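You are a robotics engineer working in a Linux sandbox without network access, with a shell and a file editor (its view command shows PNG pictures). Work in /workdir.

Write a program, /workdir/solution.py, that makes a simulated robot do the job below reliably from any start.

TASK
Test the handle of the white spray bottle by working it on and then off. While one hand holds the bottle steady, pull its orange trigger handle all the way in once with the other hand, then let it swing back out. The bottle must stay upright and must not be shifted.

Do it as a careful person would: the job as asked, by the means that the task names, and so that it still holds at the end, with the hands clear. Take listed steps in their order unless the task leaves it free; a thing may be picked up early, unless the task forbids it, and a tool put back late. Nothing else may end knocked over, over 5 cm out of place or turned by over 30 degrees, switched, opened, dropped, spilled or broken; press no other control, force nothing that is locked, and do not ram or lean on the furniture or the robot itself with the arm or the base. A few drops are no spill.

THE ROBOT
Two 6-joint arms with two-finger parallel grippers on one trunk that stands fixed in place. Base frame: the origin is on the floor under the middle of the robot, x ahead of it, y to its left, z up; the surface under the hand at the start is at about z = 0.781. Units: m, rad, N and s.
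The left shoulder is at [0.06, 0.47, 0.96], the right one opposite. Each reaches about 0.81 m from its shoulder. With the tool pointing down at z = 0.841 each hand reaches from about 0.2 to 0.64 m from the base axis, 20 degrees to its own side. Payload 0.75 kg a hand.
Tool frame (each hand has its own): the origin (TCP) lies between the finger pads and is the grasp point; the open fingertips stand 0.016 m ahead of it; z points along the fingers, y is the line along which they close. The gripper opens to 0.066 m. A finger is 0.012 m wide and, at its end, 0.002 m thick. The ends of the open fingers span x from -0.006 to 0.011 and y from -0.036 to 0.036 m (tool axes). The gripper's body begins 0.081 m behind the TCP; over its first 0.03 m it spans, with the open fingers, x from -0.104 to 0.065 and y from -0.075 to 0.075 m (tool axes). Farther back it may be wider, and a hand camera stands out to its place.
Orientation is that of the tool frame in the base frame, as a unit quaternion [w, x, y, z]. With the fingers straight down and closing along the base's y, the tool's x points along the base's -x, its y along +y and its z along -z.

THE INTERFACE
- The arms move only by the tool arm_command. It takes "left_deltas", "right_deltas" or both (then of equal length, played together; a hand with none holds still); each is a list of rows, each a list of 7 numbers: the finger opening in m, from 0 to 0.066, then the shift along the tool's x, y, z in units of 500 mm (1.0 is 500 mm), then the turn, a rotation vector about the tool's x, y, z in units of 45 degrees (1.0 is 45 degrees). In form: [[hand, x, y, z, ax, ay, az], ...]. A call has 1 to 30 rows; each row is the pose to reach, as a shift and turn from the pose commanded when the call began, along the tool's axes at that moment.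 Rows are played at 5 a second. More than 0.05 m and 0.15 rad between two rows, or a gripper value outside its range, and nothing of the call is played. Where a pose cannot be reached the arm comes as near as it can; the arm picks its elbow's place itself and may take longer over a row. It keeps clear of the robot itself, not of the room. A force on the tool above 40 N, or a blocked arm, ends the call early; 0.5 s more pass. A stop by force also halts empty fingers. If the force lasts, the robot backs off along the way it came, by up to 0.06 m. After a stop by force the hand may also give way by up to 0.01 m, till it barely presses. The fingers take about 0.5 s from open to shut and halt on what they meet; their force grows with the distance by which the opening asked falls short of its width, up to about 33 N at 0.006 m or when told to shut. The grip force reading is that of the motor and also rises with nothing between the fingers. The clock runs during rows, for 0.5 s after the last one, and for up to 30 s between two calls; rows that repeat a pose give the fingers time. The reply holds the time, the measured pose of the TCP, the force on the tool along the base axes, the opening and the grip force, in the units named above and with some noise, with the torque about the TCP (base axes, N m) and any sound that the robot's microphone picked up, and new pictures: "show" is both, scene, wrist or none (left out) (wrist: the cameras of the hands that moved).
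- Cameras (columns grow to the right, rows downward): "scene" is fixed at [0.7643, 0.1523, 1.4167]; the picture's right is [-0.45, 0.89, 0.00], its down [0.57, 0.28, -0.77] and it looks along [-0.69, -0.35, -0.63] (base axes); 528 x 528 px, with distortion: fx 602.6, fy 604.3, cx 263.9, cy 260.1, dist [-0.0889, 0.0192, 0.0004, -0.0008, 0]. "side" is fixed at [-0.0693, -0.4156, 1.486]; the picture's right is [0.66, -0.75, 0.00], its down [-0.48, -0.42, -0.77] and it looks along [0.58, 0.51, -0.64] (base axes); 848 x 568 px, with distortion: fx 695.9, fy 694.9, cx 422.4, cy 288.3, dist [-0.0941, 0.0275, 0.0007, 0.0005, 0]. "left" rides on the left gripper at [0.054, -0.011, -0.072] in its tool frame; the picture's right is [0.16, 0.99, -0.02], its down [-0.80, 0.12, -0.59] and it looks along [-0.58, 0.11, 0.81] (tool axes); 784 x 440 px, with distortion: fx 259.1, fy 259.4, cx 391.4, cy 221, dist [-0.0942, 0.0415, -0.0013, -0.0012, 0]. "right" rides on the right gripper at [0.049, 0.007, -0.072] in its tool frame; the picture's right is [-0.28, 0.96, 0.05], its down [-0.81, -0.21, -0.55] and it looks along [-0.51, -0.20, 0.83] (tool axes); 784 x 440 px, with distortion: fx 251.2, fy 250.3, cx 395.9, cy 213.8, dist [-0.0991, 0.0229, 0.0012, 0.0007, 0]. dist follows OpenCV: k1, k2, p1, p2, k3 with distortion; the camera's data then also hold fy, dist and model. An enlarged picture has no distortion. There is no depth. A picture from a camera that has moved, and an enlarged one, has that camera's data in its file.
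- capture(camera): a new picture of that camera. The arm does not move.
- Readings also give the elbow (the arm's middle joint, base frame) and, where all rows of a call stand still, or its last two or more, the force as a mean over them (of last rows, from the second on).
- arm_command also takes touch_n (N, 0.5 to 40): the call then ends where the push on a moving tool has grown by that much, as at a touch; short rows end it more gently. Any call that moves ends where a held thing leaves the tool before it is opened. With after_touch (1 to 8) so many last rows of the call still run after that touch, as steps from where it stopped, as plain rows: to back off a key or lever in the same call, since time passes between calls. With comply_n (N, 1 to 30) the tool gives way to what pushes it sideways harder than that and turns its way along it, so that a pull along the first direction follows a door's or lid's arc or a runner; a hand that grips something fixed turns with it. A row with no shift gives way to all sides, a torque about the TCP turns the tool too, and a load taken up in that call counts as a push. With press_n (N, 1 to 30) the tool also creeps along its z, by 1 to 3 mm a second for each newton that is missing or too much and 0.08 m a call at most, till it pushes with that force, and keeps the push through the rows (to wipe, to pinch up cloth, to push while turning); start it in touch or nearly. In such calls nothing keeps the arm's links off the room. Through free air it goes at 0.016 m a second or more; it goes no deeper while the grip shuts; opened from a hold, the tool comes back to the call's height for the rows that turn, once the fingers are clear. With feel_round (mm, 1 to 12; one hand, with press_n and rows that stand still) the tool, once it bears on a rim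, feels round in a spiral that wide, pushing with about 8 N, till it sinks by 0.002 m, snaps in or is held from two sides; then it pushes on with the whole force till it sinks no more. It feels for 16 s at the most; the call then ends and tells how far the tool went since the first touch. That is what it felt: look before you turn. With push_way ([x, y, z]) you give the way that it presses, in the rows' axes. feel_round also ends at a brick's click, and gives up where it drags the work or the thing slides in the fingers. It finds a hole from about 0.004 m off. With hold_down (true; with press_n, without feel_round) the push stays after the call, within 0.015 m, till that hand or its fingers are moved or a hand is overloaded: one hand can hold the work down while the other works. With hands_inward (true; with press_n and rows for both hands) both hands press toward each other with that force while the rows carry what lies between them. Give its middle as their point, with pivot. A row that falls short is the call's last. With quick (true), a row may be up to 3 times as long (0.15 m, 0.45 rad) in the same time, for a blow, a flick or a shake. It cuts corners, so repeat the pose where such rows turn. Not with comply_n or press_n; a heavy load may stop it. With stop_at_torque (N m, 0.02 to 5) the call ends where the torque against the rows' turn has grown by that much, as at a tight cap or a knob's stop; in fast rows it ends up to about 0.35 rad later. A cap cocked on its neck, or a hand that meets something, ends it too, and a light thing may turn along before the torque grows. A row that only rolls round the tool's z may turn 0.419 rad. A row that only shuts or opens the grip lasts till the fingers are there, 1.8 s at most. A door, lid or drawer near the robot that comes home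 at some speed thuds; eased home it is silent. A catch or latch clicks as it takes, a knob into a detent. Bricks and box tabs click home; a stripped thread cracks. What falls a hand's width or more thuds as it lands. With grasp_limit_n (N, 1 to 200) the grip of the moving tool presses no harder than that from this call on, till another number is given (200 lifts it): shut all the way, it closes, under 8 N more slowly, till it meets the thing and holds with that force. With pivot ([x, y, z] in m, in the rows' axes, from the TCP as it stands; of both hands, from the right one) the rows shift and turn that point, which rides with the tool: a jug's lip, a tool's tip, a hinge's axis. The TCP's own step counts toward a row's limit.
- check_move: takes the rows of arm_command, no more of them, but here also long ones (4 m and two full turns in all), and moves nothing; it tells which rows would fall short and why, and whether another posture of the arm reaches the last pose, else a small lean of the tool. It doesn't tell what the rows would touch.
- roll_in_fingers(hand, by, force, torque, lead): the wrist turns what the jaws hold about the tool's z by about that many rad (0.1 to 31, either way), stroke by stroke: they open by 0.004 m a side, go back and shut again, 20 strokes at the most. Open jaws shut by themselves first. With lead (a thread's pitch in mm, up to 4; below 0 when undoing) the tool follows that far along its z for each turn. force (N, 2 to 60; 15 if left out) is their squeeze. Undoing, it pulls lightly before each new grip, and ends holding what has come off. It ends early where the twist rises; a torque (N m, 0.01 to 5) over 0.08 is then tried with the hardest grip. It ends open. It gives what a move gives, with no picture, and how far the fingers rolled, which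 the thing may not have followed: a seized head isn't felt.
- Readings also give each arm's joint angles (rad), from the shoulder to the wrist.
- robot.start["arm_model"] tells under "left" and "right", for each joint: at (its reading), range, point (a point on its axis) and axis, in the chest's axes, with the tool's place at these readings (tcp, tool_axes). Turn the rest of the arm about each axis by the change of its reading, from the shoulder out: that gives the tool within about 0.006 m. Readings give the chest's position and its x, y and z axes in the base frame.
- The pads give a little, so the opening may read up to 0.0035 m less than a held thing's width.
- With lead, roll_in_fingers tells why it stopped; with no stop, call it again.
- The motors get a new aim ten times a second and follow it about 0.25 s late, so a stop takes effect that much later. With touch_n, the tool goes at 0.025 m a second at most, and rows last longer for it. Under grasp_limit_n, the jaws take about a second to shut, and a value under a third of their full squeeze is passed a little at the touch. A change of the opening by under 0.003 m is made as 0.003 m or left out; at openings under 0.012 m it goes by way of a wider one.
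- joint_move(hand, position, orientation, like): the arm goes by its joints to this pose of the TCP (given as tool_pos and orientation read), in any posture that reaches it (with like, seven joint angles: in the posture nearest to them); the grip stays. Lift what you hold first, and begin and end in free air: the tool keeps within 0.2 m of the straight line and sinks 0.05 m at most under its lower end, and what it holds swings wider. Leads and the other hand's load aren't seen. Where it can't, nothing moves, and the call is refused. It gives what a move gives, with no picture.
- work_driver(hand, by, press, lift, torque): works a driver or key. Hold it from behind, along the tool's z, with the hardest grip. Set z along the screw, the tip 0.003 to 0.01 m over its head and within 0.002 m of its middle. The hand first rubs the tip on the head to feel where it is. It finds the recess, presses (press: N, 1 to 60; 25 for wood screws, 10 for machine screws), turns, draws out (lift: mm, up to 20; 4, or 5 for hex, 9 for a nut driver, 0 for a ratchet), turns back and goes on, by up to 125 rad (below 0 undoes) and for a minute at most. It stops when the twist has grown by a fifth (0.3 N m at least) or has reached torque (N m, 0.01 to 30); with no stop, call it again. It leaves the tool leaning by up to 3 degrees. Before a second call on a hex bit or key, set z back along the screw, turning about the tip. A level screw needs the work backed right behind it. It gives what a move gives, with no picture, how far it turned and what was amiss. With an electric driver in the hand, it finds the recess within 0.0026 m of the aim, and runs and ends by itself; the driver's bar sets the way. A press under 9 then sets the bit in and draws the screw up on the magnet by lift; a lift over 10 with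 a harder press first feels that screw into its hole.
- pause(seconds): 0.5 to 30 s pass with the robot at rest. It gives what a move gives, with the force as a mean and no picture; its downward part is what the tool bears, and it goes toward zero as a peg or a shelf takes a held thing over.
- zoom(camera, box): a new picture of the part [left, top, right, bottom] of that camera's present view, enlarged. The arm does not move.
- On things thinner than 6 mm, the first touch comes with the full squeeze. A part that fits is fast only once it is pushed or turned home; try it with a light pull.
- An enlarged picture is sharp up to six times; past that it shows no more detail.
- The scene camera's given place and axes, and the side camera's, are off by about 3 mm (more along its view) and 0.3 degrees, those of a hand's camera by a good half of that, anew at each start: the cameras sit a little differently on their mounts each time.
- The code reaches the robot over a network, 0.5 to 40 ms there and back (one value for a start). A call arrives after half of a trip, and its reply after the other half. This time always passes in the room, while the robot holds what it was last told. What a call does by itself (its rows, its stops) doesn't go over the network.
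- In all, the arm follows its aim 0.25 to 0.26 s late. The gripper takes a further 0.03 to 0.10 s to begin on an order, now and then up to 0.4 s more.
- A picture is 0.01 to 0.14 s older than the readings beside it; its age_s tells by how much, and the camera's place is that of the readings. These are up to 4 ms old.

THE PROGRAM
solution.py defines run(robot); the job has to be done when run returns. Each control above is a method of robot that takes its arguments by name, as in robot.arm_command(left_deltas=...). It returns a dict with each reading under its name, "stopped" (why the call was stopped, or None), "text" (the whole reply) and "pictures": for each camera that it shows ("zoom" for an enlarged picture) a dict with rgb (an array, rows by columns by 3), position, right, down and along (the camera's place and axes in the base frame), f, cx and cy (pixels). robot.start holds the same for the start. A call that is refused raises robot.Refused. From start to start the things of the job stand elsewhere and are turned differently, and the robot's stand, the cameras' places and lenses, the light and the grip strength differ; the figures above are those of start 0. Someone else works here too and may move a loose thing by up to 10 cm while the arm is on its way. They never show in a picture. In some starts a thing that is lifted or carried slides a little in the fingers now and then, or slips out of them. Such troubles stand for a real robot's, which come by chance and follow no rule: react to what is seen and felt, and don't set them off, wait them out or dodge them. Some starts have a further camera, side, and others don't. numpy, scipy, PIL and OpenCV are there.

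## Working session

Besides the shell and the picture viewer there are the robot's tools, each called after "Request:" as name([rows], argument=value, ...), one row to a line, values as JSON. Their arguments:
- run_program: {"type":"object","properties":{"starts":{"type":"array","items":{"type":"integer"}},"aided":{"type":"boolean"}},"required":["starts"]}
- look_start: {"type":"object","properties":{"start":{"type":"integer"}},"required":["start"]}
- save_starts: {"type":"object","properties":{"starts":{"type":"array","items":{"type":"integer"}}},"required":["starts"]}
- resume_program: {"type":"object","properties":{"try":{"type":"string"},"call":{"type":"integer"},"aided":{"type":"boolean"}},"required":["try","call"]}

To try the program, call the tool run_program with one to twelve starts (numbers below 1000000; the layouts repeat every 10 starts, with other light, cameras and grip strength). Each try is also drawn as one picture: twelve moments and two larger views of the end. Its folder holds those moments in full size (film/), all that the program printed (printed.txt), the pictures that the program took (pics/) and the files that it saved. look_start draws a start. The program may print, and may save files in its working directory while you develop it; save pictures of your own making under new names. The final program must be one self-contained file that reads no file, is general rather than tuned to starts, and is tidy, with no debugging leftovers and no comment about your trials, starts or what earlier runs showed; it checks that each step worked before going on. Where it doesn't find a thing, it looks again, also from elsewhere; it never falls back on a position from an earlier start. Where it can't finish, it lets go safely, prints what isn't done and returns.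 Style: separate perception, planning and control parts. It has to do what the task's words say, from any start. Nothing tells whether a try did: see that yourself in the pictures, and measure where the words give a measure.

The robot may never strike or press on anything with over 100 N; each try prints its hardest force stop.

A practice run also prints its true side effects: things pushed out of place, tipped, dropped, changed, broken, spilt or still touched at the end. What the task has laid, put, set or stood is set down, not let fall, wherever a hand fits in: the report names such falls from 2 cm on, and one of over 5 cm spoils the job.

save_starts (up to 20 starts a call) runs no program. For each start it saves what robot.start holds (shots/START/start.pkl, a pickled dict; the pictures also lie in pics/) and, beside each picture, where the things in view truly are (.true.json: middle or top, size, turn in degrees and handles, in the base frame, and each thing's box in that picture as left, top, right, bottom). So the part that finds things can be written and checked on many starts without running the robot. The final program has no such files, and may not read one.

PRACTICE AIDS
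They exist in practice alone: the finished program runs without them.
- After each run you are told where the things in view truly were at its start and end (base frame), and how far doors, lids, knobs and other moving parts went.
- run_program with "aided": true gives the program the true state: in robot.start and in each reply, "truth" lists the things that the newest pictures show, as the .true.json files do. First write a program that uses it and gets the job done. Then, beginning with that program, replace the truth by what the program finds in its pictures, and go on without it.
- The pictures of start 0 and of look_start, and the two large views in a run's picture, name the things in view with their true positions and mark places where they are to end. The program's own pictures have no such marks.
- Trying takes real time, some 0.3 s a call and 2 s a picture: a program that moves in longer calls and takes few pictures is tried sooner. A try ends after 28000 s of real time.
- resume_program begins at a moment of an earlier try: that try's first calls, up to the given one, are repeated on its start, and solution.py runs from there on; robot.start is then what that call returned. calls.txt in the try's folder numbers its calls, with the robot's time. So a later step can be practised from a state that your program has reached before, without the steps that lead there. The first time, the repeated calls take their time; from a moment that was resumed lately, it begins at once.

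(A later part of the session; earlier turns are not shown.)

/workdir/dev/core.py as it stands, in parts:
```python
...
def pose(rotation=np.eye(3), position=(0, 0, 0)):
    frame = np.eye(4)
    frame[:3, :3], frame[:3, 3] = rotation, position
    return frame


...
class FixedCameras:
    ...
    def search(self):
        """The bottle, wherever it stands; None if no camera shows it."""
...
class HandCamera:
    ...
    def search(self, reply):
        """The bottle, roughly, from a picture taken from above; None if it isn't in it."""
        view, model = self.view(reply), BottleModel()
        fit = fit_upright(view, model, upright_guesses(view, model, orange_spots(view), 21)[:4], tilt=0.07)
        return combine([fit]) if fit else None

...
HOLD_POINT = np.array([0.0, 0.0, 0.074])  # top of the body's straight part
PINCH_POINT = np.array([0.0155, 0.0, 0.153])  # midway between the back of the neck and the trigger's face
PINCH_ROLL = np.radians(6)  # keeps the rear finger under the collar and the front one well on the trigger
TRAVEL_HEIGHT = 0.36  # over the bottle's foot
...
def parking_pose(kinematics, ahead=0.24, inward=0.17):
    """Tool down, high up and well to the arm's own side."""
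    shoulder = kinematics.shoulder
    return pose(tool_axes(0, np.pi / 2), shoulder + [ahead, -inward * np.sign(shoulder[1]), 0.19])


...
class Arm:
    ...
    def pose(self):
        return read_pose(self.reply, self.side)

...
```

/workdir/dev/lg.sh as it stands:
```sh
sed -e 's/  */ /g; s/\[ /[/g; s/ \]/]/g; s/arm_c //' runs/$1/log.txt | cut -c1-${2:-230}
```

```bash
cd /workdir && sed -n 520,980p dev/core.py
```

```text
# Stations on the way in: distance back, height over the grasp, and the miss allowed along the tool's x, y and z.
HOLD_STATIONS = [(0.14, 0.07, None), (0.09, 0.03, (0.015, 0.015, 0.015)), (0.062, 0.014, (0.007, 0.004, 0.007)),
                 (0.03, 0.007, (0.006, 0.003, 0.006)), (0.0, 0.0, (0.005, 0.0015, 0.005))]
PULL_STATIONS = [(0.13, 0.04, None), (0.07, 0.018, (0.015, 0.015, 0.015)), (0.042, 0.01, (0.006, 0.004, 0.006)),
                 (0.025, 0.005, (0.004, 0.0015, 0.004)), (0.012, 0.002, (0.003, 0.002, 0.004)),
                 (0.0, 0.0, (0.0025, 0.002, 0.003))]


def tool_axes(heading, pitch, roll=0.0):
    """The tool pointing along a heading, pitched down from level, with its jaws about level."""
    level = np.array([[0.0, 0, 1], [0, 1, 0], [-1, 0, 0]])
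    return Rotation.from_euler("ZYX", [heading, pitch, roll]).as_matrix() @ level


class Kinematics:
    """One arm's joints and tool pose in the base frame."""

    def __init__(self, start, side):
        model = start["arm_model"][side]
        chest = pose(np.array(start["chest axes"]).T, start["chest position"])
        self.at = np.array(model["at"])
        self.low, self.high = np.array(model["range"]).T
        self.point = carry(chest, model["point"])
        self.axis = np.array(model["axis"]) @ chest[:3, :3].T
        self.tool = chest @ pose(Rotation.from_matrix(np.array(model["tool_axes"]).T).as_matrix(), model["tcp"])
        self.shoulder, elbow, wrist = self.point[[1, 3, 5]]
        self.upper, self.fore = np.linalg.norm(elbow - self.shoulder), np.linalg.norm(wrist - elbow)
        self.wrist = carry(inv(self.tool), wrist)

    def chain(self, joints):
        frame = np.eye(4)
        for axis, point, angle in zip(self.axis, self.point, joints - self.at):
            frame = frame @ turn_about(axis * angle, point)
        return frame

    def forward(self, joints):
        return self.chain(joints) @ self.tool

    def spare_reach(self, target):
        return self.upper + self.fore - np.linalg.norm(carry(target, self.wrist) - self.shoulder)

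    def triangle(self, wrist):
        """Bearing and lift of the upper arm, and the elbow's inner angle, for a place of the wrist."""
        span = wrist - self.shoulder
        reach = np.clip(np.linalg.norm(span), 0.05, self.upper + self.fore - 1e-4)
        lift = np.arccos((self.upper ** 2 + reach ** 2 - self.fore ** 2) / (2 * self.upper * reach))
        bend = np.arccos((self.upper ** 2 + self.fore ** 2 - reach ** 2) / (2 * self.upper * self.fore))
        return np.array([np.arctan2(span[1], span[0]), np.arcsin(unit(span)[2]) + lift, bend])

    def inverse(self, target, like=np.zeros(7)):
        """The joints for a tool pose, with the wrist in the posture nearest to like."""
        joints = self.at.copy()
        change = self.triangle(carry(target, self.wrist)) - self.triangle(self.point[5])
        joints[[0, 1, 3]] += change * [self.axis[0, 2], -1, -1]
        straight = rot(-self.axis[5] * self.at[5])
        rest = (inv(self.chain(joints)) @ target @ inv(self.tool))[:3, :3] @ straight.T
        basis = np.column_stack([self.axis[4], self.axis[5], np.cross(self.axis[4], self.axis[5])])
        roll, pitch, spin = Rotation.from_matrix(basis.T @ rest @ basis).as_euler("XYX")
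        sense = np.sign(self.axis[4] @ straight @ self.axis[6])
        postures = [np.r_[joints[:4], wrap(self.at[4] + a), b, wrap(self.at[6] + sense * c)]
                    for a, b, c in ((roll, pitch, spin), (roll + np.pi, -pitch, spin + np.pi))]
        return min(postures, key=lambda posture: abs(posture - like)[[4, 6]].sum())

    def strain(self, target):
        """A cost that grows near full stretch and near a straight wrist; infinite out of reach."""
        joints, spare = self.inverse(target), self.spare_reach(target)
        if spare < 0.006 or np.any(joints < self.low) or np.any(joints > self.high):
            return np.inf
        return 6 * ramp(spare, 0.05, 0.0) ** 2 + 4 * ramp(abs(joints[5]), 0.5, 0.0) ** 2


@dataclass
class Approach:
    """One hand's way to the bottle; the grasp is the tool's pose in the bottle's frame."""
    side: str
    kinematics: Kinematics
    grasp: np.ndarray
    stations: list

    def station(self, place, back, up):
        """The tool's pose back from the grasp and above it; higher where the robot's deck is in the way."""
        frame = place @ self.grasp
        frame[:3, 3] += up * UP - back * unit(frame[:3, 2] * [1, 1, 0])
        frame[2, 3] += self.deck_lift(frame)
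        return frame

    def deck_lift(self, frame):
        points = carry(frame, HAND) - self.kinematics.shoulder
        floor = 0.025 - DECK_BELOW - 2 * np.maximum(points[:, 0] - DECK_AHEAD - 0.015, 0)
        return max(0.0, (floor - points[:, 2]).max())

    def outside(self, place):
        return self.station(place, *self.stations[0][:2])

    def overhead(self, place):
        return self.station(place, self.stations[0][0], TRAVEL_HEIGHT - self.grasp[2, 3])

    def cost(self, place):
        grasp = place @ self.grasp
        if self.deck_lift(grasp) > 0 or self.kinematics.spare_reach(self.overhead(place)) < 0.005:
            return np.inf
        return self.kinematics.strain(grasp) + 0.3 * self.kinematics.strain(self.outside(place))


def hold_options(side, kinematics, bottle, heading):
    """Grasps across the body's flat sides, from about this heading in the bottle's frame, with their costs."""
    from_front = np.cos(heading) < 0  # the hand's bracket then has to stay clear of the nozzle
    for skew, pitch in product((0, -7, 7, -14, 14), (12,) if from_front else (18, 12)):
        axes = tool_axes(heading + np.radians(skew), np.radians(pitch))
        grasp = pose(axes, bottle.model.scale * HOLD_POINT - axes @ (PAD + [0, 0, 0.005]))
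        approach = Approach(side, kinematics, grasp, HOLD_STATIONS)
        yield approach.cost(bottle.place) + (skew / 7) ** 2 - pitch / 40, approach


def pull_options(side, kinematics, bottle, heading):
    """Pinches across neck and trigger, from about this heading in the bottle's frame, with their costs."""
    for skew, pitch in product((0, -8, 8, -16, 16), (12, 5, 19)):
        axes = tool_axes(heading + np.radians(skew), np.radians(pitch), -PINCH_ROLL * np.sin(heading))
        grasp = pose(axes, bottle.model.scale * PINCH_POINT - axes @ PAD)
        approach = Approach(side, kinematics, grasp, PULL_STATIONS)
        yield approach.cost(bottle.place) + (skew / 14) ** 2 + ((pitch - 12) / 14) ** 2, approach


def hand_gap(first, second):
    return cKDTree(carry(first, HAND)).query(carry(second, HAND))[0].min()


def plan_approaches(kinematics, bottle):
    """Chooses which hand holds and which pulls, and from where. The hands stand about square to each other."""
    best, choice = np.inf, None
    for (holder, puller), heading in product((SIDES, SIDES[::-1]), (0, np.pi)):
        square = heading + (np.pi / 2 if holder == "left" else -np.pi / 2)
        for (hold_cost, hold), (pull_cost, pull) in product(hold_options(holder, kinematics[holder], bottle, heading),
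                                                            pull_options(puller, kinematics[puller], bottle, square)):
            between = bottle.place[:3, :3] @ (hold.grasp[:3, 2] + pull.grasp[:3, 2])
            cost = hold_cost + pull_cost + 2 * np.arctan2(between[1], between[0]) ** 2
            if cost < best:
                gap = hand_gap(hold.grasp, pull.grasp)
                cost += 5 * ramp(gap, 0.045, 0.0) ** 2
                if gap > 0.012 and cost < best:
                    best, choice = cost, (hold, pull)
    if choice is None:
        raise Trouble("the hands can't both reach the bottle where it stands")
    return choice


def parking_pose(kinematics, ahead=0.24, inward=0.17):
    """Tool down, high up and well to the arm's own side."""
    shoulder = kinematics.shoulder
    return pose(tool_axes(0, np.pi / 2), shoulder + [ahead, -inward * np.sign(shoulder[1]), 0.19])


def lookout_poses(kinematics):
    """High poses from which the hand's camera overlooks the table, and which free other views."""
    inward = -np.sign(kinematics.shoulder[1])
    return [pose(tool_axes(inward * heading, np.pi / 2), parking_pose(kinematics, ahead, aside)[:3, 3])
            for ahead, aside, heading in ((0.2, 0.2, 0.9), (0.12, 0.33, 0.4), (0.38, 0.1, 1.4))]


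# ---------------------------------------------------------------------------------------------------------
# Control
# ---------------------------------------------------------------------------------------------------------

# Friction and weight: how far each joint's command must lead for it to move down (first row) or up its range.
JOINT_LEAD = np.array([[-4, -40, 0, -12, -7, -9, -5], [3, -4, 0, 3, 7, 5, 5]]) / 1000
JOINT_SLACK = np.array([0.6, 1.5, 1, 2, 3, 3, 4]) / 1000  # smaller errors are left alone
LEAD_LIMIT = np.array([8, 25, 0, 15, 15, 15, 15]) / 1000
HOLD_FORCE = 15
BODY_WIDTH = (0.042, 0.059)  # opening with the body between the fingers
PINCH_TOUCH, PINCH_HOME = 0.056, 0.042  # about the opening at the start and at the end of the trigger's stroke


class Arm:
    """Moves one arm and keeps track of what it was told."""

    def __init__(self, robot, side):
        self.robot, self.side = robot, side
        self.kinematics = Kinematics(robot.start, side)
        self.reply = robot.start
        self.commanded = self.pose
        self.opening = OPEN
        self.lead = JOINT_LEAD.copy()

    @property
    def pose(self):
        return read_pose(self.reply, self.side)

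    @property
    def joints(self):
        return self.kinematics.inverse(self.pose, np.array(self.reply[self.side + "_joint angles"]))

    @property
    def width(self):
        return self.reply[self.side + "_width"]

    def finish(self, reply, commanded):
        self.reply, self.commanded = reply, commanded
        if reply["stopped"]:
            self.commanded = self.pose
            raise Trouble(f"the {self.side} arm was stopped: {reply['stopped']}")

    def play(self, poses, openings=None, look=False, **options):
        openings = [self.opening] * len(poses) if openings is None else openings
        steps = [inv(self.commanded) @ frame for frame in poses]
        options[self.side + "_deltas"] = [np.r_[opening, step[:3, 3] / 0.5, rotvec(step) / (np.pi / 4)].tolist()
                                          for opening, step in zip(openings, steps)]
        if look:
            options["show"] = "wrist"
        reply = self.robot.arm_command(**options)
        self.opening = openings[-1]
        self.finish(reply, poses[-1])

    def rest(self, rows=1, look=False):
        self.play([self.commanded] * rows, look=look)

    def set_jaws(self, opening, rows=4, **options):
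        self.play([self.commanded] * rows, [opening] * rows, **options)

    def travel(self, target):
        """A long move through free air."""
        x, y, z, w = Rotation.from_matrix(target[:3, :3]).as_quat().tolist()
        self.finish(self.robot.joint_move(hand=self.side, position=target[:3, 3].tolist(), orientation=[w, x, y, z],
                                          like=self.kinematics.inverse(target).tolist()), target)

    def joint_path(self, target, shares):
        """The joints at these shares of the straight way to a pose."""
        first, joints = self.pose, self.joints
        step = inv(first) @ target
        path = [joints]
        for share in shares:
            path.append(self.kinematics.inverse(first @ pose(rot(share * rotvec(step)), share * step[:3, 3]), path[-1]))

    def leads(self, change):
        return np.select([change < -JOINT_SLACK, change > JOINT_SLACK], self.lead, JOINT_LEAD.mean(axis=0))

    def glide(self, target, look=False, pace=0.008):
        """A short straight move that makes up for the joints' friction and ends with no joint about to slip."""
        distance, angle = apart(self.pose, target)
        count = int(np.clip(np.ceil(max(distance / pace, angle / 0.04)), 1, 25))
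        path = self.joint_path(target, np.arange(1, count + 1) / count)
        change = path[-1] - path[0]
        aims = np.vstack([path, path[-1], path[-1]]) + self.leads(change)
        self.play([self.kinematics.forward(aim) for aim in [*aims, path[-1] + JOINT_LEAD.mean(axis=0)]], look=look)
        moved = np.array([change < -JOINT_SLACK, change > JOINT_SLACK])
        learnt = self.lead + 0.6 * moved * (path[-1] - self.joints)
        self.lead = np.clip(learnt, JOINT_LEAD - LEAD_LIMIT, JOINT_LEAD + LEAD_LIMIT)

    def work_jaws(self, target, shares, openings):
        """Changes the opening while the hand goes these shares of the way to a pose."""
        path = self.joint_path(target, shares)
        aims = [*(path[1:] + self.leads(path[-1] - path[0])), *[path[-1] + JOINT_LEAD.mean(axis=0)] * 3]
        self.play([self.kinematics.forward(aim) for aim in aims], [*openings, *[openings[-1]] * 3], look=True)


class Job:
    """The steps of the job, each with its check."""

    def __init__(self, robot):
        self.robot = robot
        self.arms = {side: Arm(robot, side) for side in SIDES}
        self.eyes = {side: HandCamera(side) for side in SIDES}
        self.room = FixedCameras(robot)
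        self.bottle = None
        self.lowered = []  # approaches whose hands are down by the bottle, the holding one first
        self.to_do = ["hold the bottle", "pull the trigger all the way in", "let the trigger swing out",
                      "leave the bottle standing in its place"]

    def perform(self):
        for side in SIDES:
            self.eyes[side].view(self.robot.start)
        self.bottle = self.room.search()
        self.lift_hands()
        hold, pull = self.take_hold()
        self.to_do.pop(0)
        self.work_trigger(hold, pull)
        self.withdraw()
        self.check_bottle()
        self.to_do.pop(0)

    def lift_hands(self):
        for arm in self.arms.values():
            rise = max(0.0, parking_pose(arm.kinematics)[2, 3] - arm.pose[2, 3])
            arm.play([pose(position=share * rise * UP) @ arm.commanded for share in np.linspace(0, 1, 9)[1:]])
            arm.travel(parking_pose(arm.kinematics))

    def find_bottle(self):
        """Searches with the room's cameras, then with the arms moved elsewhere and with the hands' cameras."""
        bottle = self.room.search()
        for lookouts in zip(*(lookout_poses(arm.kinematics) for arm in self.arms.values())):
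            if bottle:
                break
            for arm, lookout in zip(self.arms.values(), lookouts):
                arm.travel(lookout)
            bottle = self.room.search()
            for side, arm in self.arms.items():
                if not bottle:
                    arm.rest(2, look=True)
                    self.eyes[side].forget()
                    bottle = self.eyes[side].search(arm.reply)
            self.park()
        if not bottle:
            raise Trouble("no camera shows the spray bottle standing upright")
        return bottle

    def park(self):
        for arm in self.arms.values():
            arm.travel(parking_pose(arm.kinematics))

    def confirm_place(self):
        """Stops if the room's cameras show the bottle somewhere else; the arms may also just hide it."""
        now = self.room.look_at(self.bottle.place) or self.room.search()
        if now and np.any(np.greater(apart(now.place, self.bottle.place), (0.02, 0.12))):
            raise Trouble("the bottle has been moved")

    def take_hold(self, attempts=4):
        """Brings both hands down by the bottle and grips its body, starting afresh if it isn't where it was."""
        for left in reversed(range(attempts)):
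            self.bottle = self.bottle or self.find_bottle()
            hold, pull = plan_approaches({side: arm.kinematics for side, arm in self.arms.items()}, self.bottle)
            try:
                self.lower_hands(hold, pull)
                self.steer_in(hold)
                self.grip_body(self.arms[hold.side])
                return hold, pull
            except Trouble as trouble:
                if not left:
                    raise
                print(f"Looking again: {trouble}.")
                self.withdraw()
                self.park()
                self.bottle = None

    def lower_hands(self, hold, pull):
        place = self.bottle.place
        for approach in sorted((hold, pull), key=lambda way: -abs(way.overhead(place)[1, 3])):
            self.arms[approach.side].travel(approach.overhead(place))
        for approach in (hold, pull):
            self.confirm_place()
            self.lowered.append(approach)
            self.eyes[approach.side].forget()
            self.arms[approach.side].travel(approach.outside(place))

    def sight(self, side):
        """The tool's pose in the bottle's frame, from a second picture if the first won't do."""
        arm, eye = self.arms[side], self.eyes[side]
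        try:
            return eye.sight(arm.reply, self.bottle)
        except Trouble:
            arm.rest(look=True)
            return eye.sight(arm.reply, self.bottle)

    def steer_in(self, approach):
        """Goes from station to station, leaving each only once the hand's camera shows that it is on course."""
        arm, eye, place = self.arms[approach.side], self.eyes[approach.side], self.bottle.place
        arm.rest(2, look=True)
        self.sight(approach.side)
        for back, up, allowed in approach.stations[1:]:
            goal = approach.station(place, back, up)
            for patience in (1, 1, 1, 1, 1.2, 1.2, 1.4, 1.4, 1.6, 1.6):
                arm.glide(goal @ inv(eye.bias), look=True)
                miss = inv(goal) @ place @ self.sight(approach.side)
                if np.all(abs(np.r_[miss[:3, 3], rotvec(miss)]) < patience * np.r_[allowed, 0.05, 0.05, 0.05]):
                    break
            else:
                raise Trouble(f"the {approach.side} hand can't be lined up with the bottle")

    def holds_body(self, arm):
        return BODY_WIDTH[0] < arm.width / self.bottle.model.scale < BODY_WIDTH[1]

    def grip_body(self, arm):
        arm.set_jaws(0.0, rows=6, grasp_limit_n=HOLD_FORCE)
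        if not self.holds_body(arm):
            raise Trouble("the fingers didn't close on the bottle's body")

    def work_trigger(self, hold, pull, attempts=3):
        """Pulls the trigger in once and lets it out; tries again only after a pull that clearly fell short."""
        holder, arm, eye = self.arms[hold.side], self.arms[pull.side], self.eyes[pull.side]
        for left in reversed(range(attempts)):
            try:
                self.steer_in(pull)
                holder.rest()
                if not self.holds_body(holder):
                    raise Trouble("the bottle has left the holding hand")
                around = arm.pose
                self.squeeze(arm, eye, np.sign(pull.grasp[0, 1]))
                break
            except Trouble as trouble:
                if not left:
                    raise
                print(f"Setting the hand anew: {trouble}.")
                self.back_off(pull)
                eye.tracking = False
        self.to_do.pop(0)
        openings = np.linspace(arm.width, OPEN, 8)
        arm.work_jaws(around, ramp(openings, openings[0], max(PINCH_TOUCH, openings[1])), openings)
        swing = eye.trigger_swing(arm.reply, self.bottle)
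        if swing is None or swing > 0.25 * TRIGGER_STROKE:
            self.back_off(pull)
            arm.rest(look=True)
            swing = eye.trigger_swing(arm.reply, self.bottle)
        if swing is None or swing > 0.25 * TRIGGER_STROKE:
            raise Trouble("the trigger wasn't seen to swing back out")
        self.to_do.pop(0)

    def squeeze(self, arm, eye, nozzle_side):
        """Shuts the jaws while the hand follows by half the stroke, so that the rear finger stays on the neck."""
        openings = np.arange(OPEN - 0.0035, PINCH_HOME - 0.014, -0.0035)
        follow = pose(position=[0, -nozzle_side * (PINCH_TOUCH - PINCH_HOME) / 2, 0])
        arm.work_jaws(arm.pose @ follow, ramp(openings, PINCH_TOUCH, PINCH_HOME), openings)
        swing = eye.trigger_swing(arm.reply, self.bottle)
        felt_home = abs(arm.width / self.bottle.model.scale - PINCH_HOME) < 0.005
        seen_home = swing is not None and swing > 0.85 * TRIGGER_STROKE
        if not (seen_home or felt_home):
            raise Trouble("the trigger didn't go all the way in")

    def back_off(self, approach):
        """Opens the hand and draws it straight back from the bottle."""
        arm, eye = self.arms[approach.side], self.eyes[approach.side]
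        arm.set_jaws(OPEN, rows=1 if arm.opening == OPEN else 6)
        tool = eye.tool(arm.reply)
        way = (tool[:3, 3] - approach.outside(self.bottle.place)[:3, 3]) @ tool[:3, 2]
        if way > 0.02:
            arm.glide(pose(position=-way * tool[:3, 2]) @ arm.pose)

    def withdraw(self):
        """Takes the hands away and up, the holding one last."""
        while self.lowered:
            approach = self.lowered.pop()
            self.back_off(approach)
            self.arms[approach.side].travel(approach.overhead(self.bottle.place))

    def check_bottle(self):
        now = self.room.look_at(self.bottle.place)
        if now and apart(now.place, self.bottle.place)[0] > 0.025:
            raise Trouble("the bottle isn't where it was")

    def give_up(self):
        """Lets go and clears the bottle as far as that still works."""
        while self.lowered:
            try:
                self.withdraw()
            except (Trouble, self.robot.Refused) as trouble:
                print(f"A hand couldn't be taken fully clear: {trouble}.")


def run(robot):
    job = Job(robot)
    try:
        job.perform()
    except (Trouble, robot.Refused) as trouble:
        job.give_up()
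        print(f"Stopped, because {trouble}. Not done: {'; '.join(job.to_do)}.")
    else:
        print("Done: the trigger was pulled in once and has swung back out.")
```

```bash
cd /workdir && sh dev/lg.sh 005_start6 260
```

```text
1 captu scene B[0.366, -0.041, 0.885] y128.0 t0 T-0.0
2 zoom scene B[0.366, -0.041, 0.885] y128.0 t0 T-0.0
3 zoom side B[0.366, -0.041, 0.885] y128.0 t0 T-0.0 bottle [362.6 -32.1 779.5] -52.1 s0.996 ['0.99/0.66', '0.76/0.65']
4 l t3.7 w66.0 g0.0 F[-7 9 -5] ['left hand out of reach, approached as far as the arm can: row 7 (row 7: joint 5 at its end (1 is at the shoulder); short by 0.012 m and 0.0 rad)'] B[0.366, -0.041, 0.885] y128.0 t0 T-0.0
5 joint l t5.8 w66.0 g0.1 F[12 -10 11] B[0.366, -0.041, 0.885] y128.0 t0 T-0.0
6 r t7.9 w66.0 g0.0 F[-11 -13 -14] B[0.366, -0.041, 0.885] y128.0 t0 T-0.0
7 joint r t9.1 w66.0 g0.0 F[10 9 10] B[0.366, -0.041, 0.885] y128.0 t0 T-0.0
8 joint r t11.6 w66.0 g0.2 F[5 12 5] B[0.366, -0.041, 0.885] y128.0 t0 T-0.0
9 joint l t14.7 w66.0 g0.1 F[8 -13 2] B[0.366, -0.041, 0.885] y128.0 t0 T-0.0
10 zoom scene B[0.366, -0.041, 0.885] y128.0 t0 T-0.0
11 zoom side B[0.366, -0.041, 0.885] y128.0 t0 T-0.0 bottle [361.2 -32.8 777.5] -51.8 s1.000 ['0.98/0.77']
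12 joint l t17.3 w66.0 g0.0 F[1 -5 8] B[0.366, -0.041, 0.885] y128.0 t0 T-0.0
13 zoom scene B[0.366, -0.041, 0.885] y128.0 t0 T-0.0
14 zoom side B[0.366, -0.041, 0.885] y128.0 t0 T-0.0 bottle [361.2 -32.8 777.5] -51.8 s1.000 ['0.98/0.79']
15 joint r t20.6 w66.0 g0.1 F[2 1 8] B[0.366, -0.041, 0.885] y128.0 t0 T-0.0
16 l t21.6 w66.0 g0.0 F[1 -4 8] B[0.366, -0.041, 0.885] y128.0 t0 T-0.0 fit 0.71 0.77 miss [-3.4 -13.4 -0.5] [3.4 0.4 1.2] bias [-4.4 -12.8 -1.6] [3.4 -0.1 1.]
17 l t24.9 w66.0 g0.1 F[-2 6 2] B[0.366, -0.041, 0.885] y128.0 t0 T-0.0 fit 0.64 0.77 miss [0.5 1.7 -1.7] [0.2 -0.3 -0.2] bias [-3.2 -13.8 -1.9] [3.8 -0.4 1.1]
18 l t27.3 w66.0 g0.1 F[-1 1 -5] B[0.366, -0.041, 0.885] y128.0 t0 T-0.0 fit 0.77 0.77 miss [1.1 -0.3 0.8] [-0.2 0.5 -0.] bias [-3.4 -14.5 -1.4] [3.6 -0.3 1.2]
19 l t29.8 w66.0 g0.1 F[2 -4 0] B[0.366, -0.041, 0.885] y128.0 t0 T-0.0 fit 0.74 0.72 miss [0.3 -1.9 0.7] [0.1 0. 0.2] bias [-3. -14.9 -1.4] [3.6 -0.3 1.3]
20 l t32.0 w66.0 g0.0 F[-1 2 1] B[0.366, -0.041, 0.885] y128.0 t0 T-0.0 fit 0.71 0.75 miss [0.1 -0.9 -0.1] [0.3 0.5 0.1] bias [-3.8 -15.5 -1.4] [3.8 0. 1.3]
21 l t34.7 w50.0 g12.8 F[-1 4 1] B[0.366, -0.041, 0.885] y128.0 t0 T-0.0
22 r t35.6 w66.0 g0.0 F[2 -1 5] B[0.366, -0.041, 0.885] y128.0 t0 T-0.0 fit 0.97 0.66 miss [-9.4 11.2 -1.6] [0.5 -0.8 -2.9] bias [-11.2 11.4 -1.8] [0.5 -1.3 -3.3]
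23 r t38.9 w66.0 g0.1 F[0 -1 -3] B[0.366, -0.041, 0.885] y128.0 t0 T-0.0 fit 0.86 0.71 miss [1.3 0.3 -0.4] [0.2 -0.3 0.2] bias [-9.3 13.4 -1.7] [0.3 -1.5 -3.3]
24 r t41.2 w66.0 g0.1 F[3 2 -7] B[0.366, -0.041, 0.885] y128.0 t0 T-0.0 fit 0.82 0.66 miss [2.5 -1. 1.2] [0.3 0.3 0.4] bias [-8.7 13.1 -1.5] [0.3 -1.6 -3.2]
25 r t43.3 w66.0 g0.0 F[0 3 -1] B[0.366, -0.041, 0.885] y128.0 t0 T-0.0 fit 0.83 0.77 miss [-0.4 0.6 0.] [-0.3 0.2 -0.] bias [-8.8 12.8 -1.4] [0.1 -1.5 -3.1]
26 r t45.1 w66.0 g0.1 F[1 1 -3] B[0.366, -0.041, 0.885] y128.0 t0 T-0.0 fit 0.72 0.78 miss [0.1 -1.8 -0.] [-0. 0.4 0.] bias [-8.8 12.4 -1.4] [0. -1.3 -3.1]
27 r t47.0 w66.0 g0.1 F[-3 -2 1] B[0.367, -0.041, 0.885] y128.0 t0 T-0.0 fit 0.73 0.82 miss [0.9 -1.2 0.1] [-0.4 -0.1 -0.] bias [-8.5 12.5 -1.2] [-0.1 -1.5 -3.3]
28 l t47.9 w50.0 g12.0 F[-3 5 0] B[0.367, -0.041, 0.885] y128.0 t0 T-0.0
29 r t51.1 w43.1 g32.1 F[-2 10 -3] ['heard: click'] B[0.365, -0.04, 0.888] y127.0 t5 T20.0 fit 0.68 0.71 miss [4.9 6.9 -0.3] [-3.6 0.3 4.8] bias [-4.4 6.5 -1.3] [-2.7 -0.9 -0.4] SWING 18.0
30 r t54.2 w66.0 g0.0 F[-2 0 0] B[0.366, -0.04, 0.887] y127.0 t3 T-0.0 fit 0.75 0.78 miss [2. -3. -0.3] [-2.8 -0.4 1.7] bias [-6.4 9.4 -0.6] [-2.3 -1.6 -1.1] SWING 0.0
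31 r t55.2 w66.0 g0.1 F[-2 -1 0] B[0.366, -0.04, 0.887] y127.0 t3 T-0.0
32 r t60.0 w66.0 g0.1 F[3 1 3] B[0.366, -0.041, 0.887] y127.0 t2 T-0.0
33 joint r t62.4 w66.0 g0.0 F[3 0 -6] B[0.366, -0.041, 0.887] y127.0 t2 T-0.0
34 l t64.3 w66.0 g0.1 F[-2 2 -2] B[0.368, -0.044, 0.885] y127.0 t0 T-0.0
35 l t69.7 w66.0 g0.0 F[0 4 -2] B[0.368, -0.044, 0.885] y127.0 t0 T-0.0
36 joint l t71.5 w66.0 g0.0 F[-1 -2 -7] B[0.368, -0.044, 0.885] y127.0 t0 T-0.0
37 zoom scene B[0.368, -0.044, 0.885] y127.0 t0 T-0.0
38 zoom side B[0.368, -0.044, 0.885] y127.0 t0 T-0.0 bottle [363.6 -35.4 777.4] -53.1 s1.000 ['0.98/0.73']
```

View /workdir/runs/005_start6/film.png

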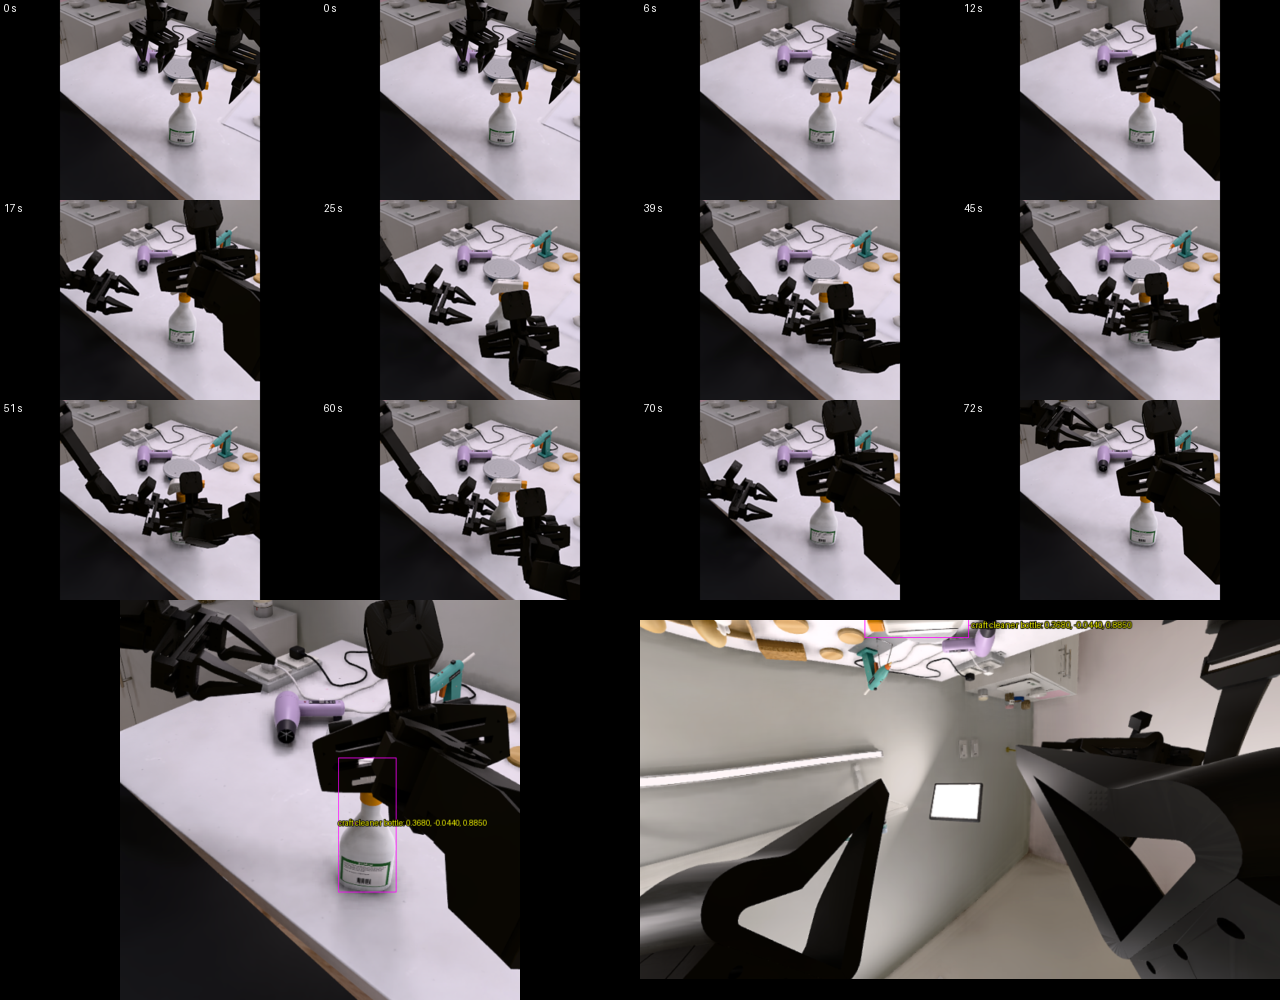

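```bash
cd /workdir && ls runs/005_start6/pics | grep png | tr '\n' ' '; cat dev/util.py; python -c "
import pickle
d=pickle.load(open('runs/005_start6/out.pkl','rb'))
for i in (26,28): print([t for t in d['calls'][i][2]['truth'] if 'bottle' in t['name']])
"
```

```text
000_left.png 000_right.png 000_scene.png 000_side.png 001_scene.png 002_zoom.png 003_zoom.png 012_zoom.png 013_zoom.png 016_zoom.png 017_zoom.png 019_left.png 020_left.png 022_left.png 023_left.png 024_left.png 027_right.png 028_right.png 030_right.png 031_right.png 032_right.png 034_right.png 036_right.png 038_right.png 047_zoom.png 048_zoom.png import json,glob
from core import *
np.set_printoptions(precision=1,suppress=True,linewidth=200)
def true_place(b):
    psi=np.radians(b['yaw']+180); n=np.array([np.cos(psi),np.sin(psi),0])
    return pose(rot([0,0,psi]),np.array([*b['centre'][:2],b['foot_top_z'][0]])-0.0075*n)
def shot_truth(i):
    return [t for f in glob.glob(f'shots/{i}/pics/*.true.json') for t in json.load(open(f))['things'] if t['name']=='craft cleaner bottle'][0]
def err(A,B):
    d,a=apart(A,B);return f'{d*1e3:.0f}mm/{np.degrees(a):.0f}d'
def desc(a,P):
    z=(P@a.grasp)[:3,2];zb=a.grasp[:3,2];return f'{a.side[0]} h{np.degrees(np.arctan2(z[1],z[0])):.0f} b{np.degrees(np.arctan2(zb[1],zb[0])):.0f} p{-np.degrees(np.arcsin(z[2])):.0f}'
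def draw(rgb,px,size=480):
    c=(px.min(0)+px.max(0))/2;s=size/(1.12*(px.max(0)-px.min(0)).max())
    M=np.array([[s,0,size/2-s*c[0]],[0,s,size/2-s*c[1]]]);im=cv2.warpAffine(rgb,M,(size,size),flags=cv2.INTER_CUBIC)
    for p in px: cv2.circle(im,tuple(np.round(M@np.r_[p,1]).astype(int)),1,(0,0,255),-1)
    return im
def sheet(ims,n=4,name='pics/m.png'):
    ims=list(ims)
    while len(ims)%n: ims.append(ims[0]*0)
    cv2.imwrite(name,np.vstack([np.hstack(ims[k:k+n]) for k in range(0,len(ims),n)])[...,::-1])
[{'name': 'craft cleaner bottle', 'centre': [0.367, -0.041, 0.885], 'size': [0.099, 0.052, 0.225], 'yaw': 128.0, 'tilt': 0, 'foot_top_z': [0.773, 0.997]}, {'name': 'craft cleaner bottle trigger', 'centre': [0.386, -0.065, 0.953], 'handles': [[0.39, -0.07, 0.948]], 'moves': 'turns', 'axis': [0.79, 0.62, 0.0], 'pivot': [0.383, -0.062, 0.976], 'now': -0.0, 'shut_open': [0.0, 20.0]}, {'name': 'large paint bottle cap', 'centre': [0.602, -0.397, 0.912], 'size': [0.051, 0.051, 0.024], 'yaw': -110.0, 'tilt': 0, 'foot_top_z': [0.9, 0.924]}, {'name': 'large paint bottle', 'centre': [0.602, -0.397, 0.844], 'size': [0.05, 0.05, 0.143], 'yaw': -110.0, 'tilt': 0, 'foot_top_z': [0.773, 0.916]}]
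[{'name': 'craft cleaner bottle', 'centre': [0.365, -0.04, 0.888], 'size': [0.099, 0.052, 0.225], 'yaw': 127.0, 'tilt': 5, 'foot_top_z': [0.771, 1.004]}, {'name': 'craft cleaner bottle trigger', 'centre': [0.374, -0.054, 0.957], 'handles': [[0.377, -0.058, 0.95]], 'moves': 'turns', 'axis': [0.8, 0.6, 0.01], 'pivot': [0.375, -0.056, 0.98], 'now': 20.0, 'shut_open': [0.0, 20.0]}, {'name': 'large paint bottle cap', 'centre': [0.602, -0.397, 0.912], 'size': [0.051, 0.051, 0.024], 'yaw': -110.0, 'tilt': 0, 'foot_top_z': [0.9, 0.924]}, {'name': 'large paint bottle', 'centre': [0.602, -0.397, 0.844], 'size': [0.05, 0.05, 0.143], 'yaw': -110.0, 'tilt': 0, 'foot_top_z': [0.773, 0.916]}]
```

```bash
cd /workdir && python -c "
import cv2,numpy as np
ims=[cv2.imread(f'runs/005_start6/pics/{n}.png') for n in ('024_left','034_right','036_right','038_right')]
cv2.imwrite('pics/m.png',np.vstack([np.hstack(ims[:2]),np.hstack(ims[2:])]))
"
```

```text
(no output)
```

View /workdir/pics/m.png

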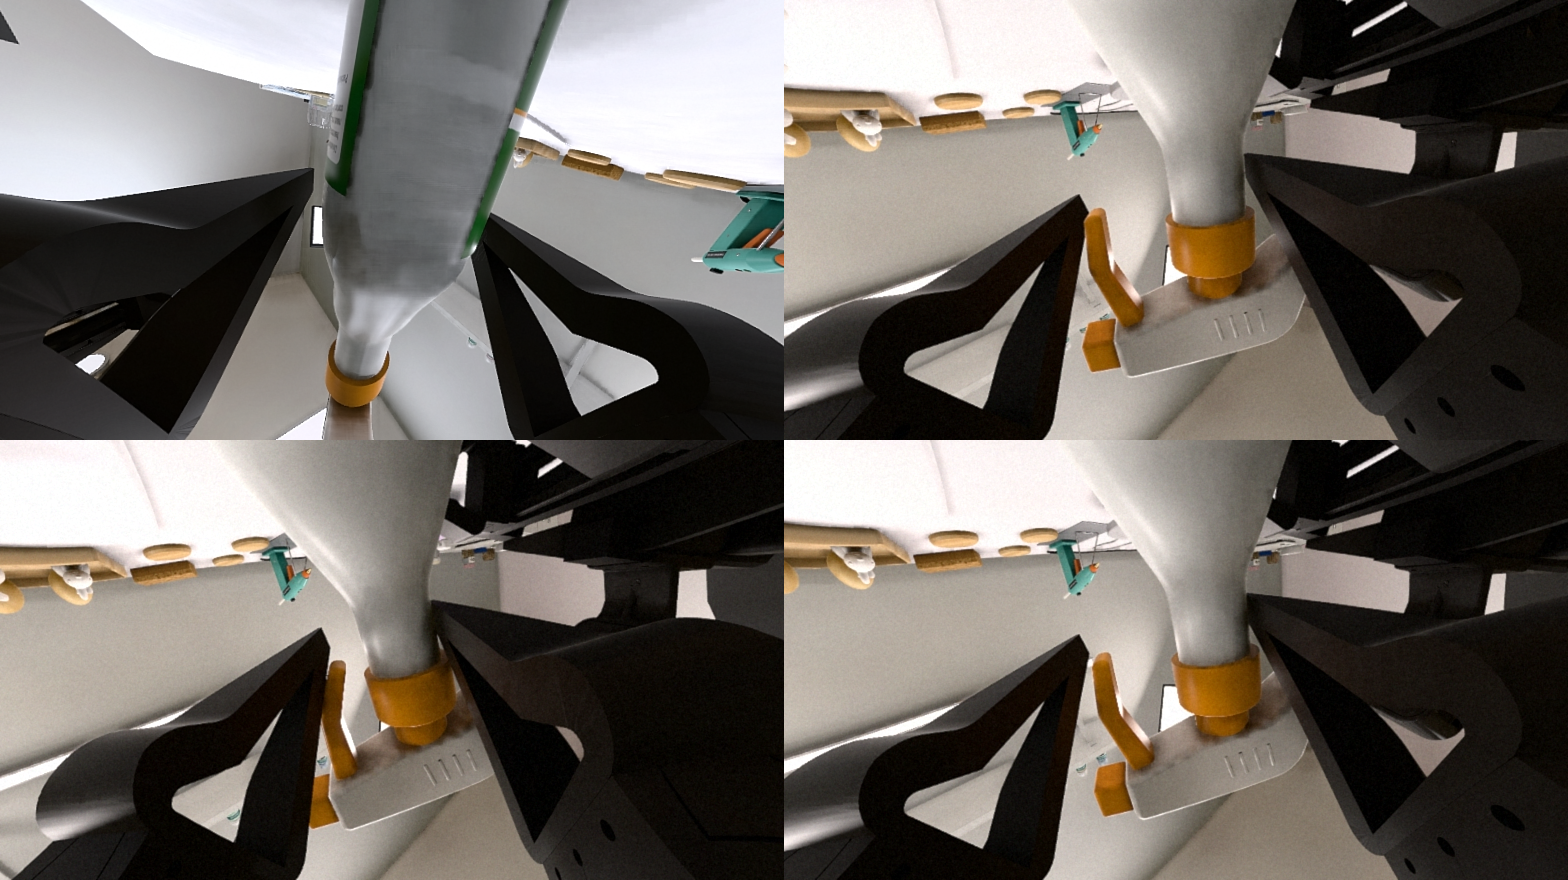

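```bash
cd /workdir && python - <<'E'
import re
s=open('dev/core.py').read()
s=s.replace('PINCH_POINT = np.array([0.0155, 0.0, 0.153])','PINCH_POINT = np.array([0.015, 0.0, 0.153])')
s=s.replace('PINCH_ROLL = np.radians(6)','PINCH_ROLL = np.radians(-1)')
s=s.replace("rise = max(0.0, parking_pose(arm.kinematics)[2, 3] - arm.pose[2, 3])","rise = max(0.0, parking_pose(arm.kinematics)[2, 3] - 0.04 - arm.pose[2, 3])")
open('dev/core.py','w').write(s)
E
cat > dev/rep.py <<'E'
import sys,pickle,glob,re,numpy as np
np.set_printoptions(precision=0,suppress=True,linewidth=200)
def state(r):
    b=[t for t in r.get('truth',[]) if t['name']=='craft cleaner bottle'];g=[t for t in r.get('truth',[]) if t['name']=='craft cleaner bottle trigger']
    return (b[0],g[0]) if b and g else None
for d in sorted(sum([glob.glob('runs/'+a+'*') for a in sys.argv[1:]],[])):
    try:o=pickle.load(open(d+'/out.pkl','rb'))
    except Exception as e: print(d,e);continue
    log=open(d+'/log.txt').read().split('\n')
    s0=next((state(r) for r in [o['start']]+[c[2] for c in o['calls']] if state(r)),None)
    def rel(r):
        s=state(r)
        if not s: return ''
        psi=np.radians(s0[0]['yaw']+180);R=np.array([[np.cos(psi),np.sin(psi),0],[-np.sin(psi),np.cos(psi),0],[0,0,1]])
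        f=lambda v:','.join(str(int(round(x))) for x in R@v*1e3)
        return f"c{f(np.subtract(s[0]['centre'],s0[0]['centre']))} p{f(np.subtract(s[1]['pivot'],s0[1]['pivot']))} y{s[0]['yaw']-s0[0]['yaw']:.0f} t{s[0]['tilt']} T{s[1]['now']:.0f}"
    out=[];last=None;prev=None
    for i,(n,k,r) in enumerate(o['calls']):
        side='left' if 'left_deltas' in k else 'right' if 'right_deltas' in k else None
        tag=''
        if side:
            rows=k[side+'_deltas'];w=r[side+'_width']*1e3
            if rows[-1][0]<0.06 and 'grasp_limit_n' in k and rows[0][0]==0: tag=f'HOLD {side[0]} w{w:.1f} g{r[side+"_grip_force"]:.0f}'
            elif rows[-1][0]<rows[0][0]: tag=f'SQ w{w:.1f} g{r[side+"_grip_force"]:.0f}'
            elif rows[-1][0]>rows[0][0]: tag='OPEN'
        if 'heard' in r['text']: tag+=' '+re.search('heard.*',r['text']).group(0)[7:]
        if r.get('stopped'): tag+=' STOP '+r['stopped']
        if 'out of reach' in r['text']: tag+=' SHORT'
        L=[l for l in log if l.startswith(f'{i+1} ')]
        if L and 'SWING' in L[0]: tag+=' sw'+L[0].split('SWING')[-1].strip()
        now=rel(r)
        if tag:
            if prev and prev[1]!=last and prev[1]: out.append(f'{prev[0]}: {prev[1]}')
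            out.append(f'{i+1} {tag}: {now}');last=now
        prev=(i+1,now or (prev[1] if prev else ''))
        if i==0: last=now
    t=[r['time'] for n,k,r in o['calls'] if 'time' in r]
    fits=np.array([[float(a),float(b)] for a,b in re.findall(r'fit (\S+) (\S+)',' '.join(log))] or [[0,0]])
    print(d[5:],f'n{len(o["calls"])} t{t[-1]:.0f} minfit {fits[:,0].min():.2f}/{fits[:,1].min():.2f} |',' | '.join(out),'| END',prev[1])
E
cat dev/core.py dev/tail.py > solution.py; python dev/rep.py 005
```

```text
005_start6 n38 t72 minfit 0.64/0.66 | 4  SHORT: c0,0,0 p0,0,0 y0 t0 T-0 | 21 HOLD l w50.0 g13: c0,0,0 p0,0,0 y0 t0 T-0 | 28: c1,1,0 p0,0,0 y0 t0 T-0 | 29 SQ w43.1 g32 click sw18.0: c-1,0,3 p-10,-3,4 y-1 t5 T20 | 30 OPEN sw0.0: c-1,1,2 p-6,-1,3 y-1 t3 T-0 | END c4,0,0 p3,-1,0 y-1 t0 T-0
```

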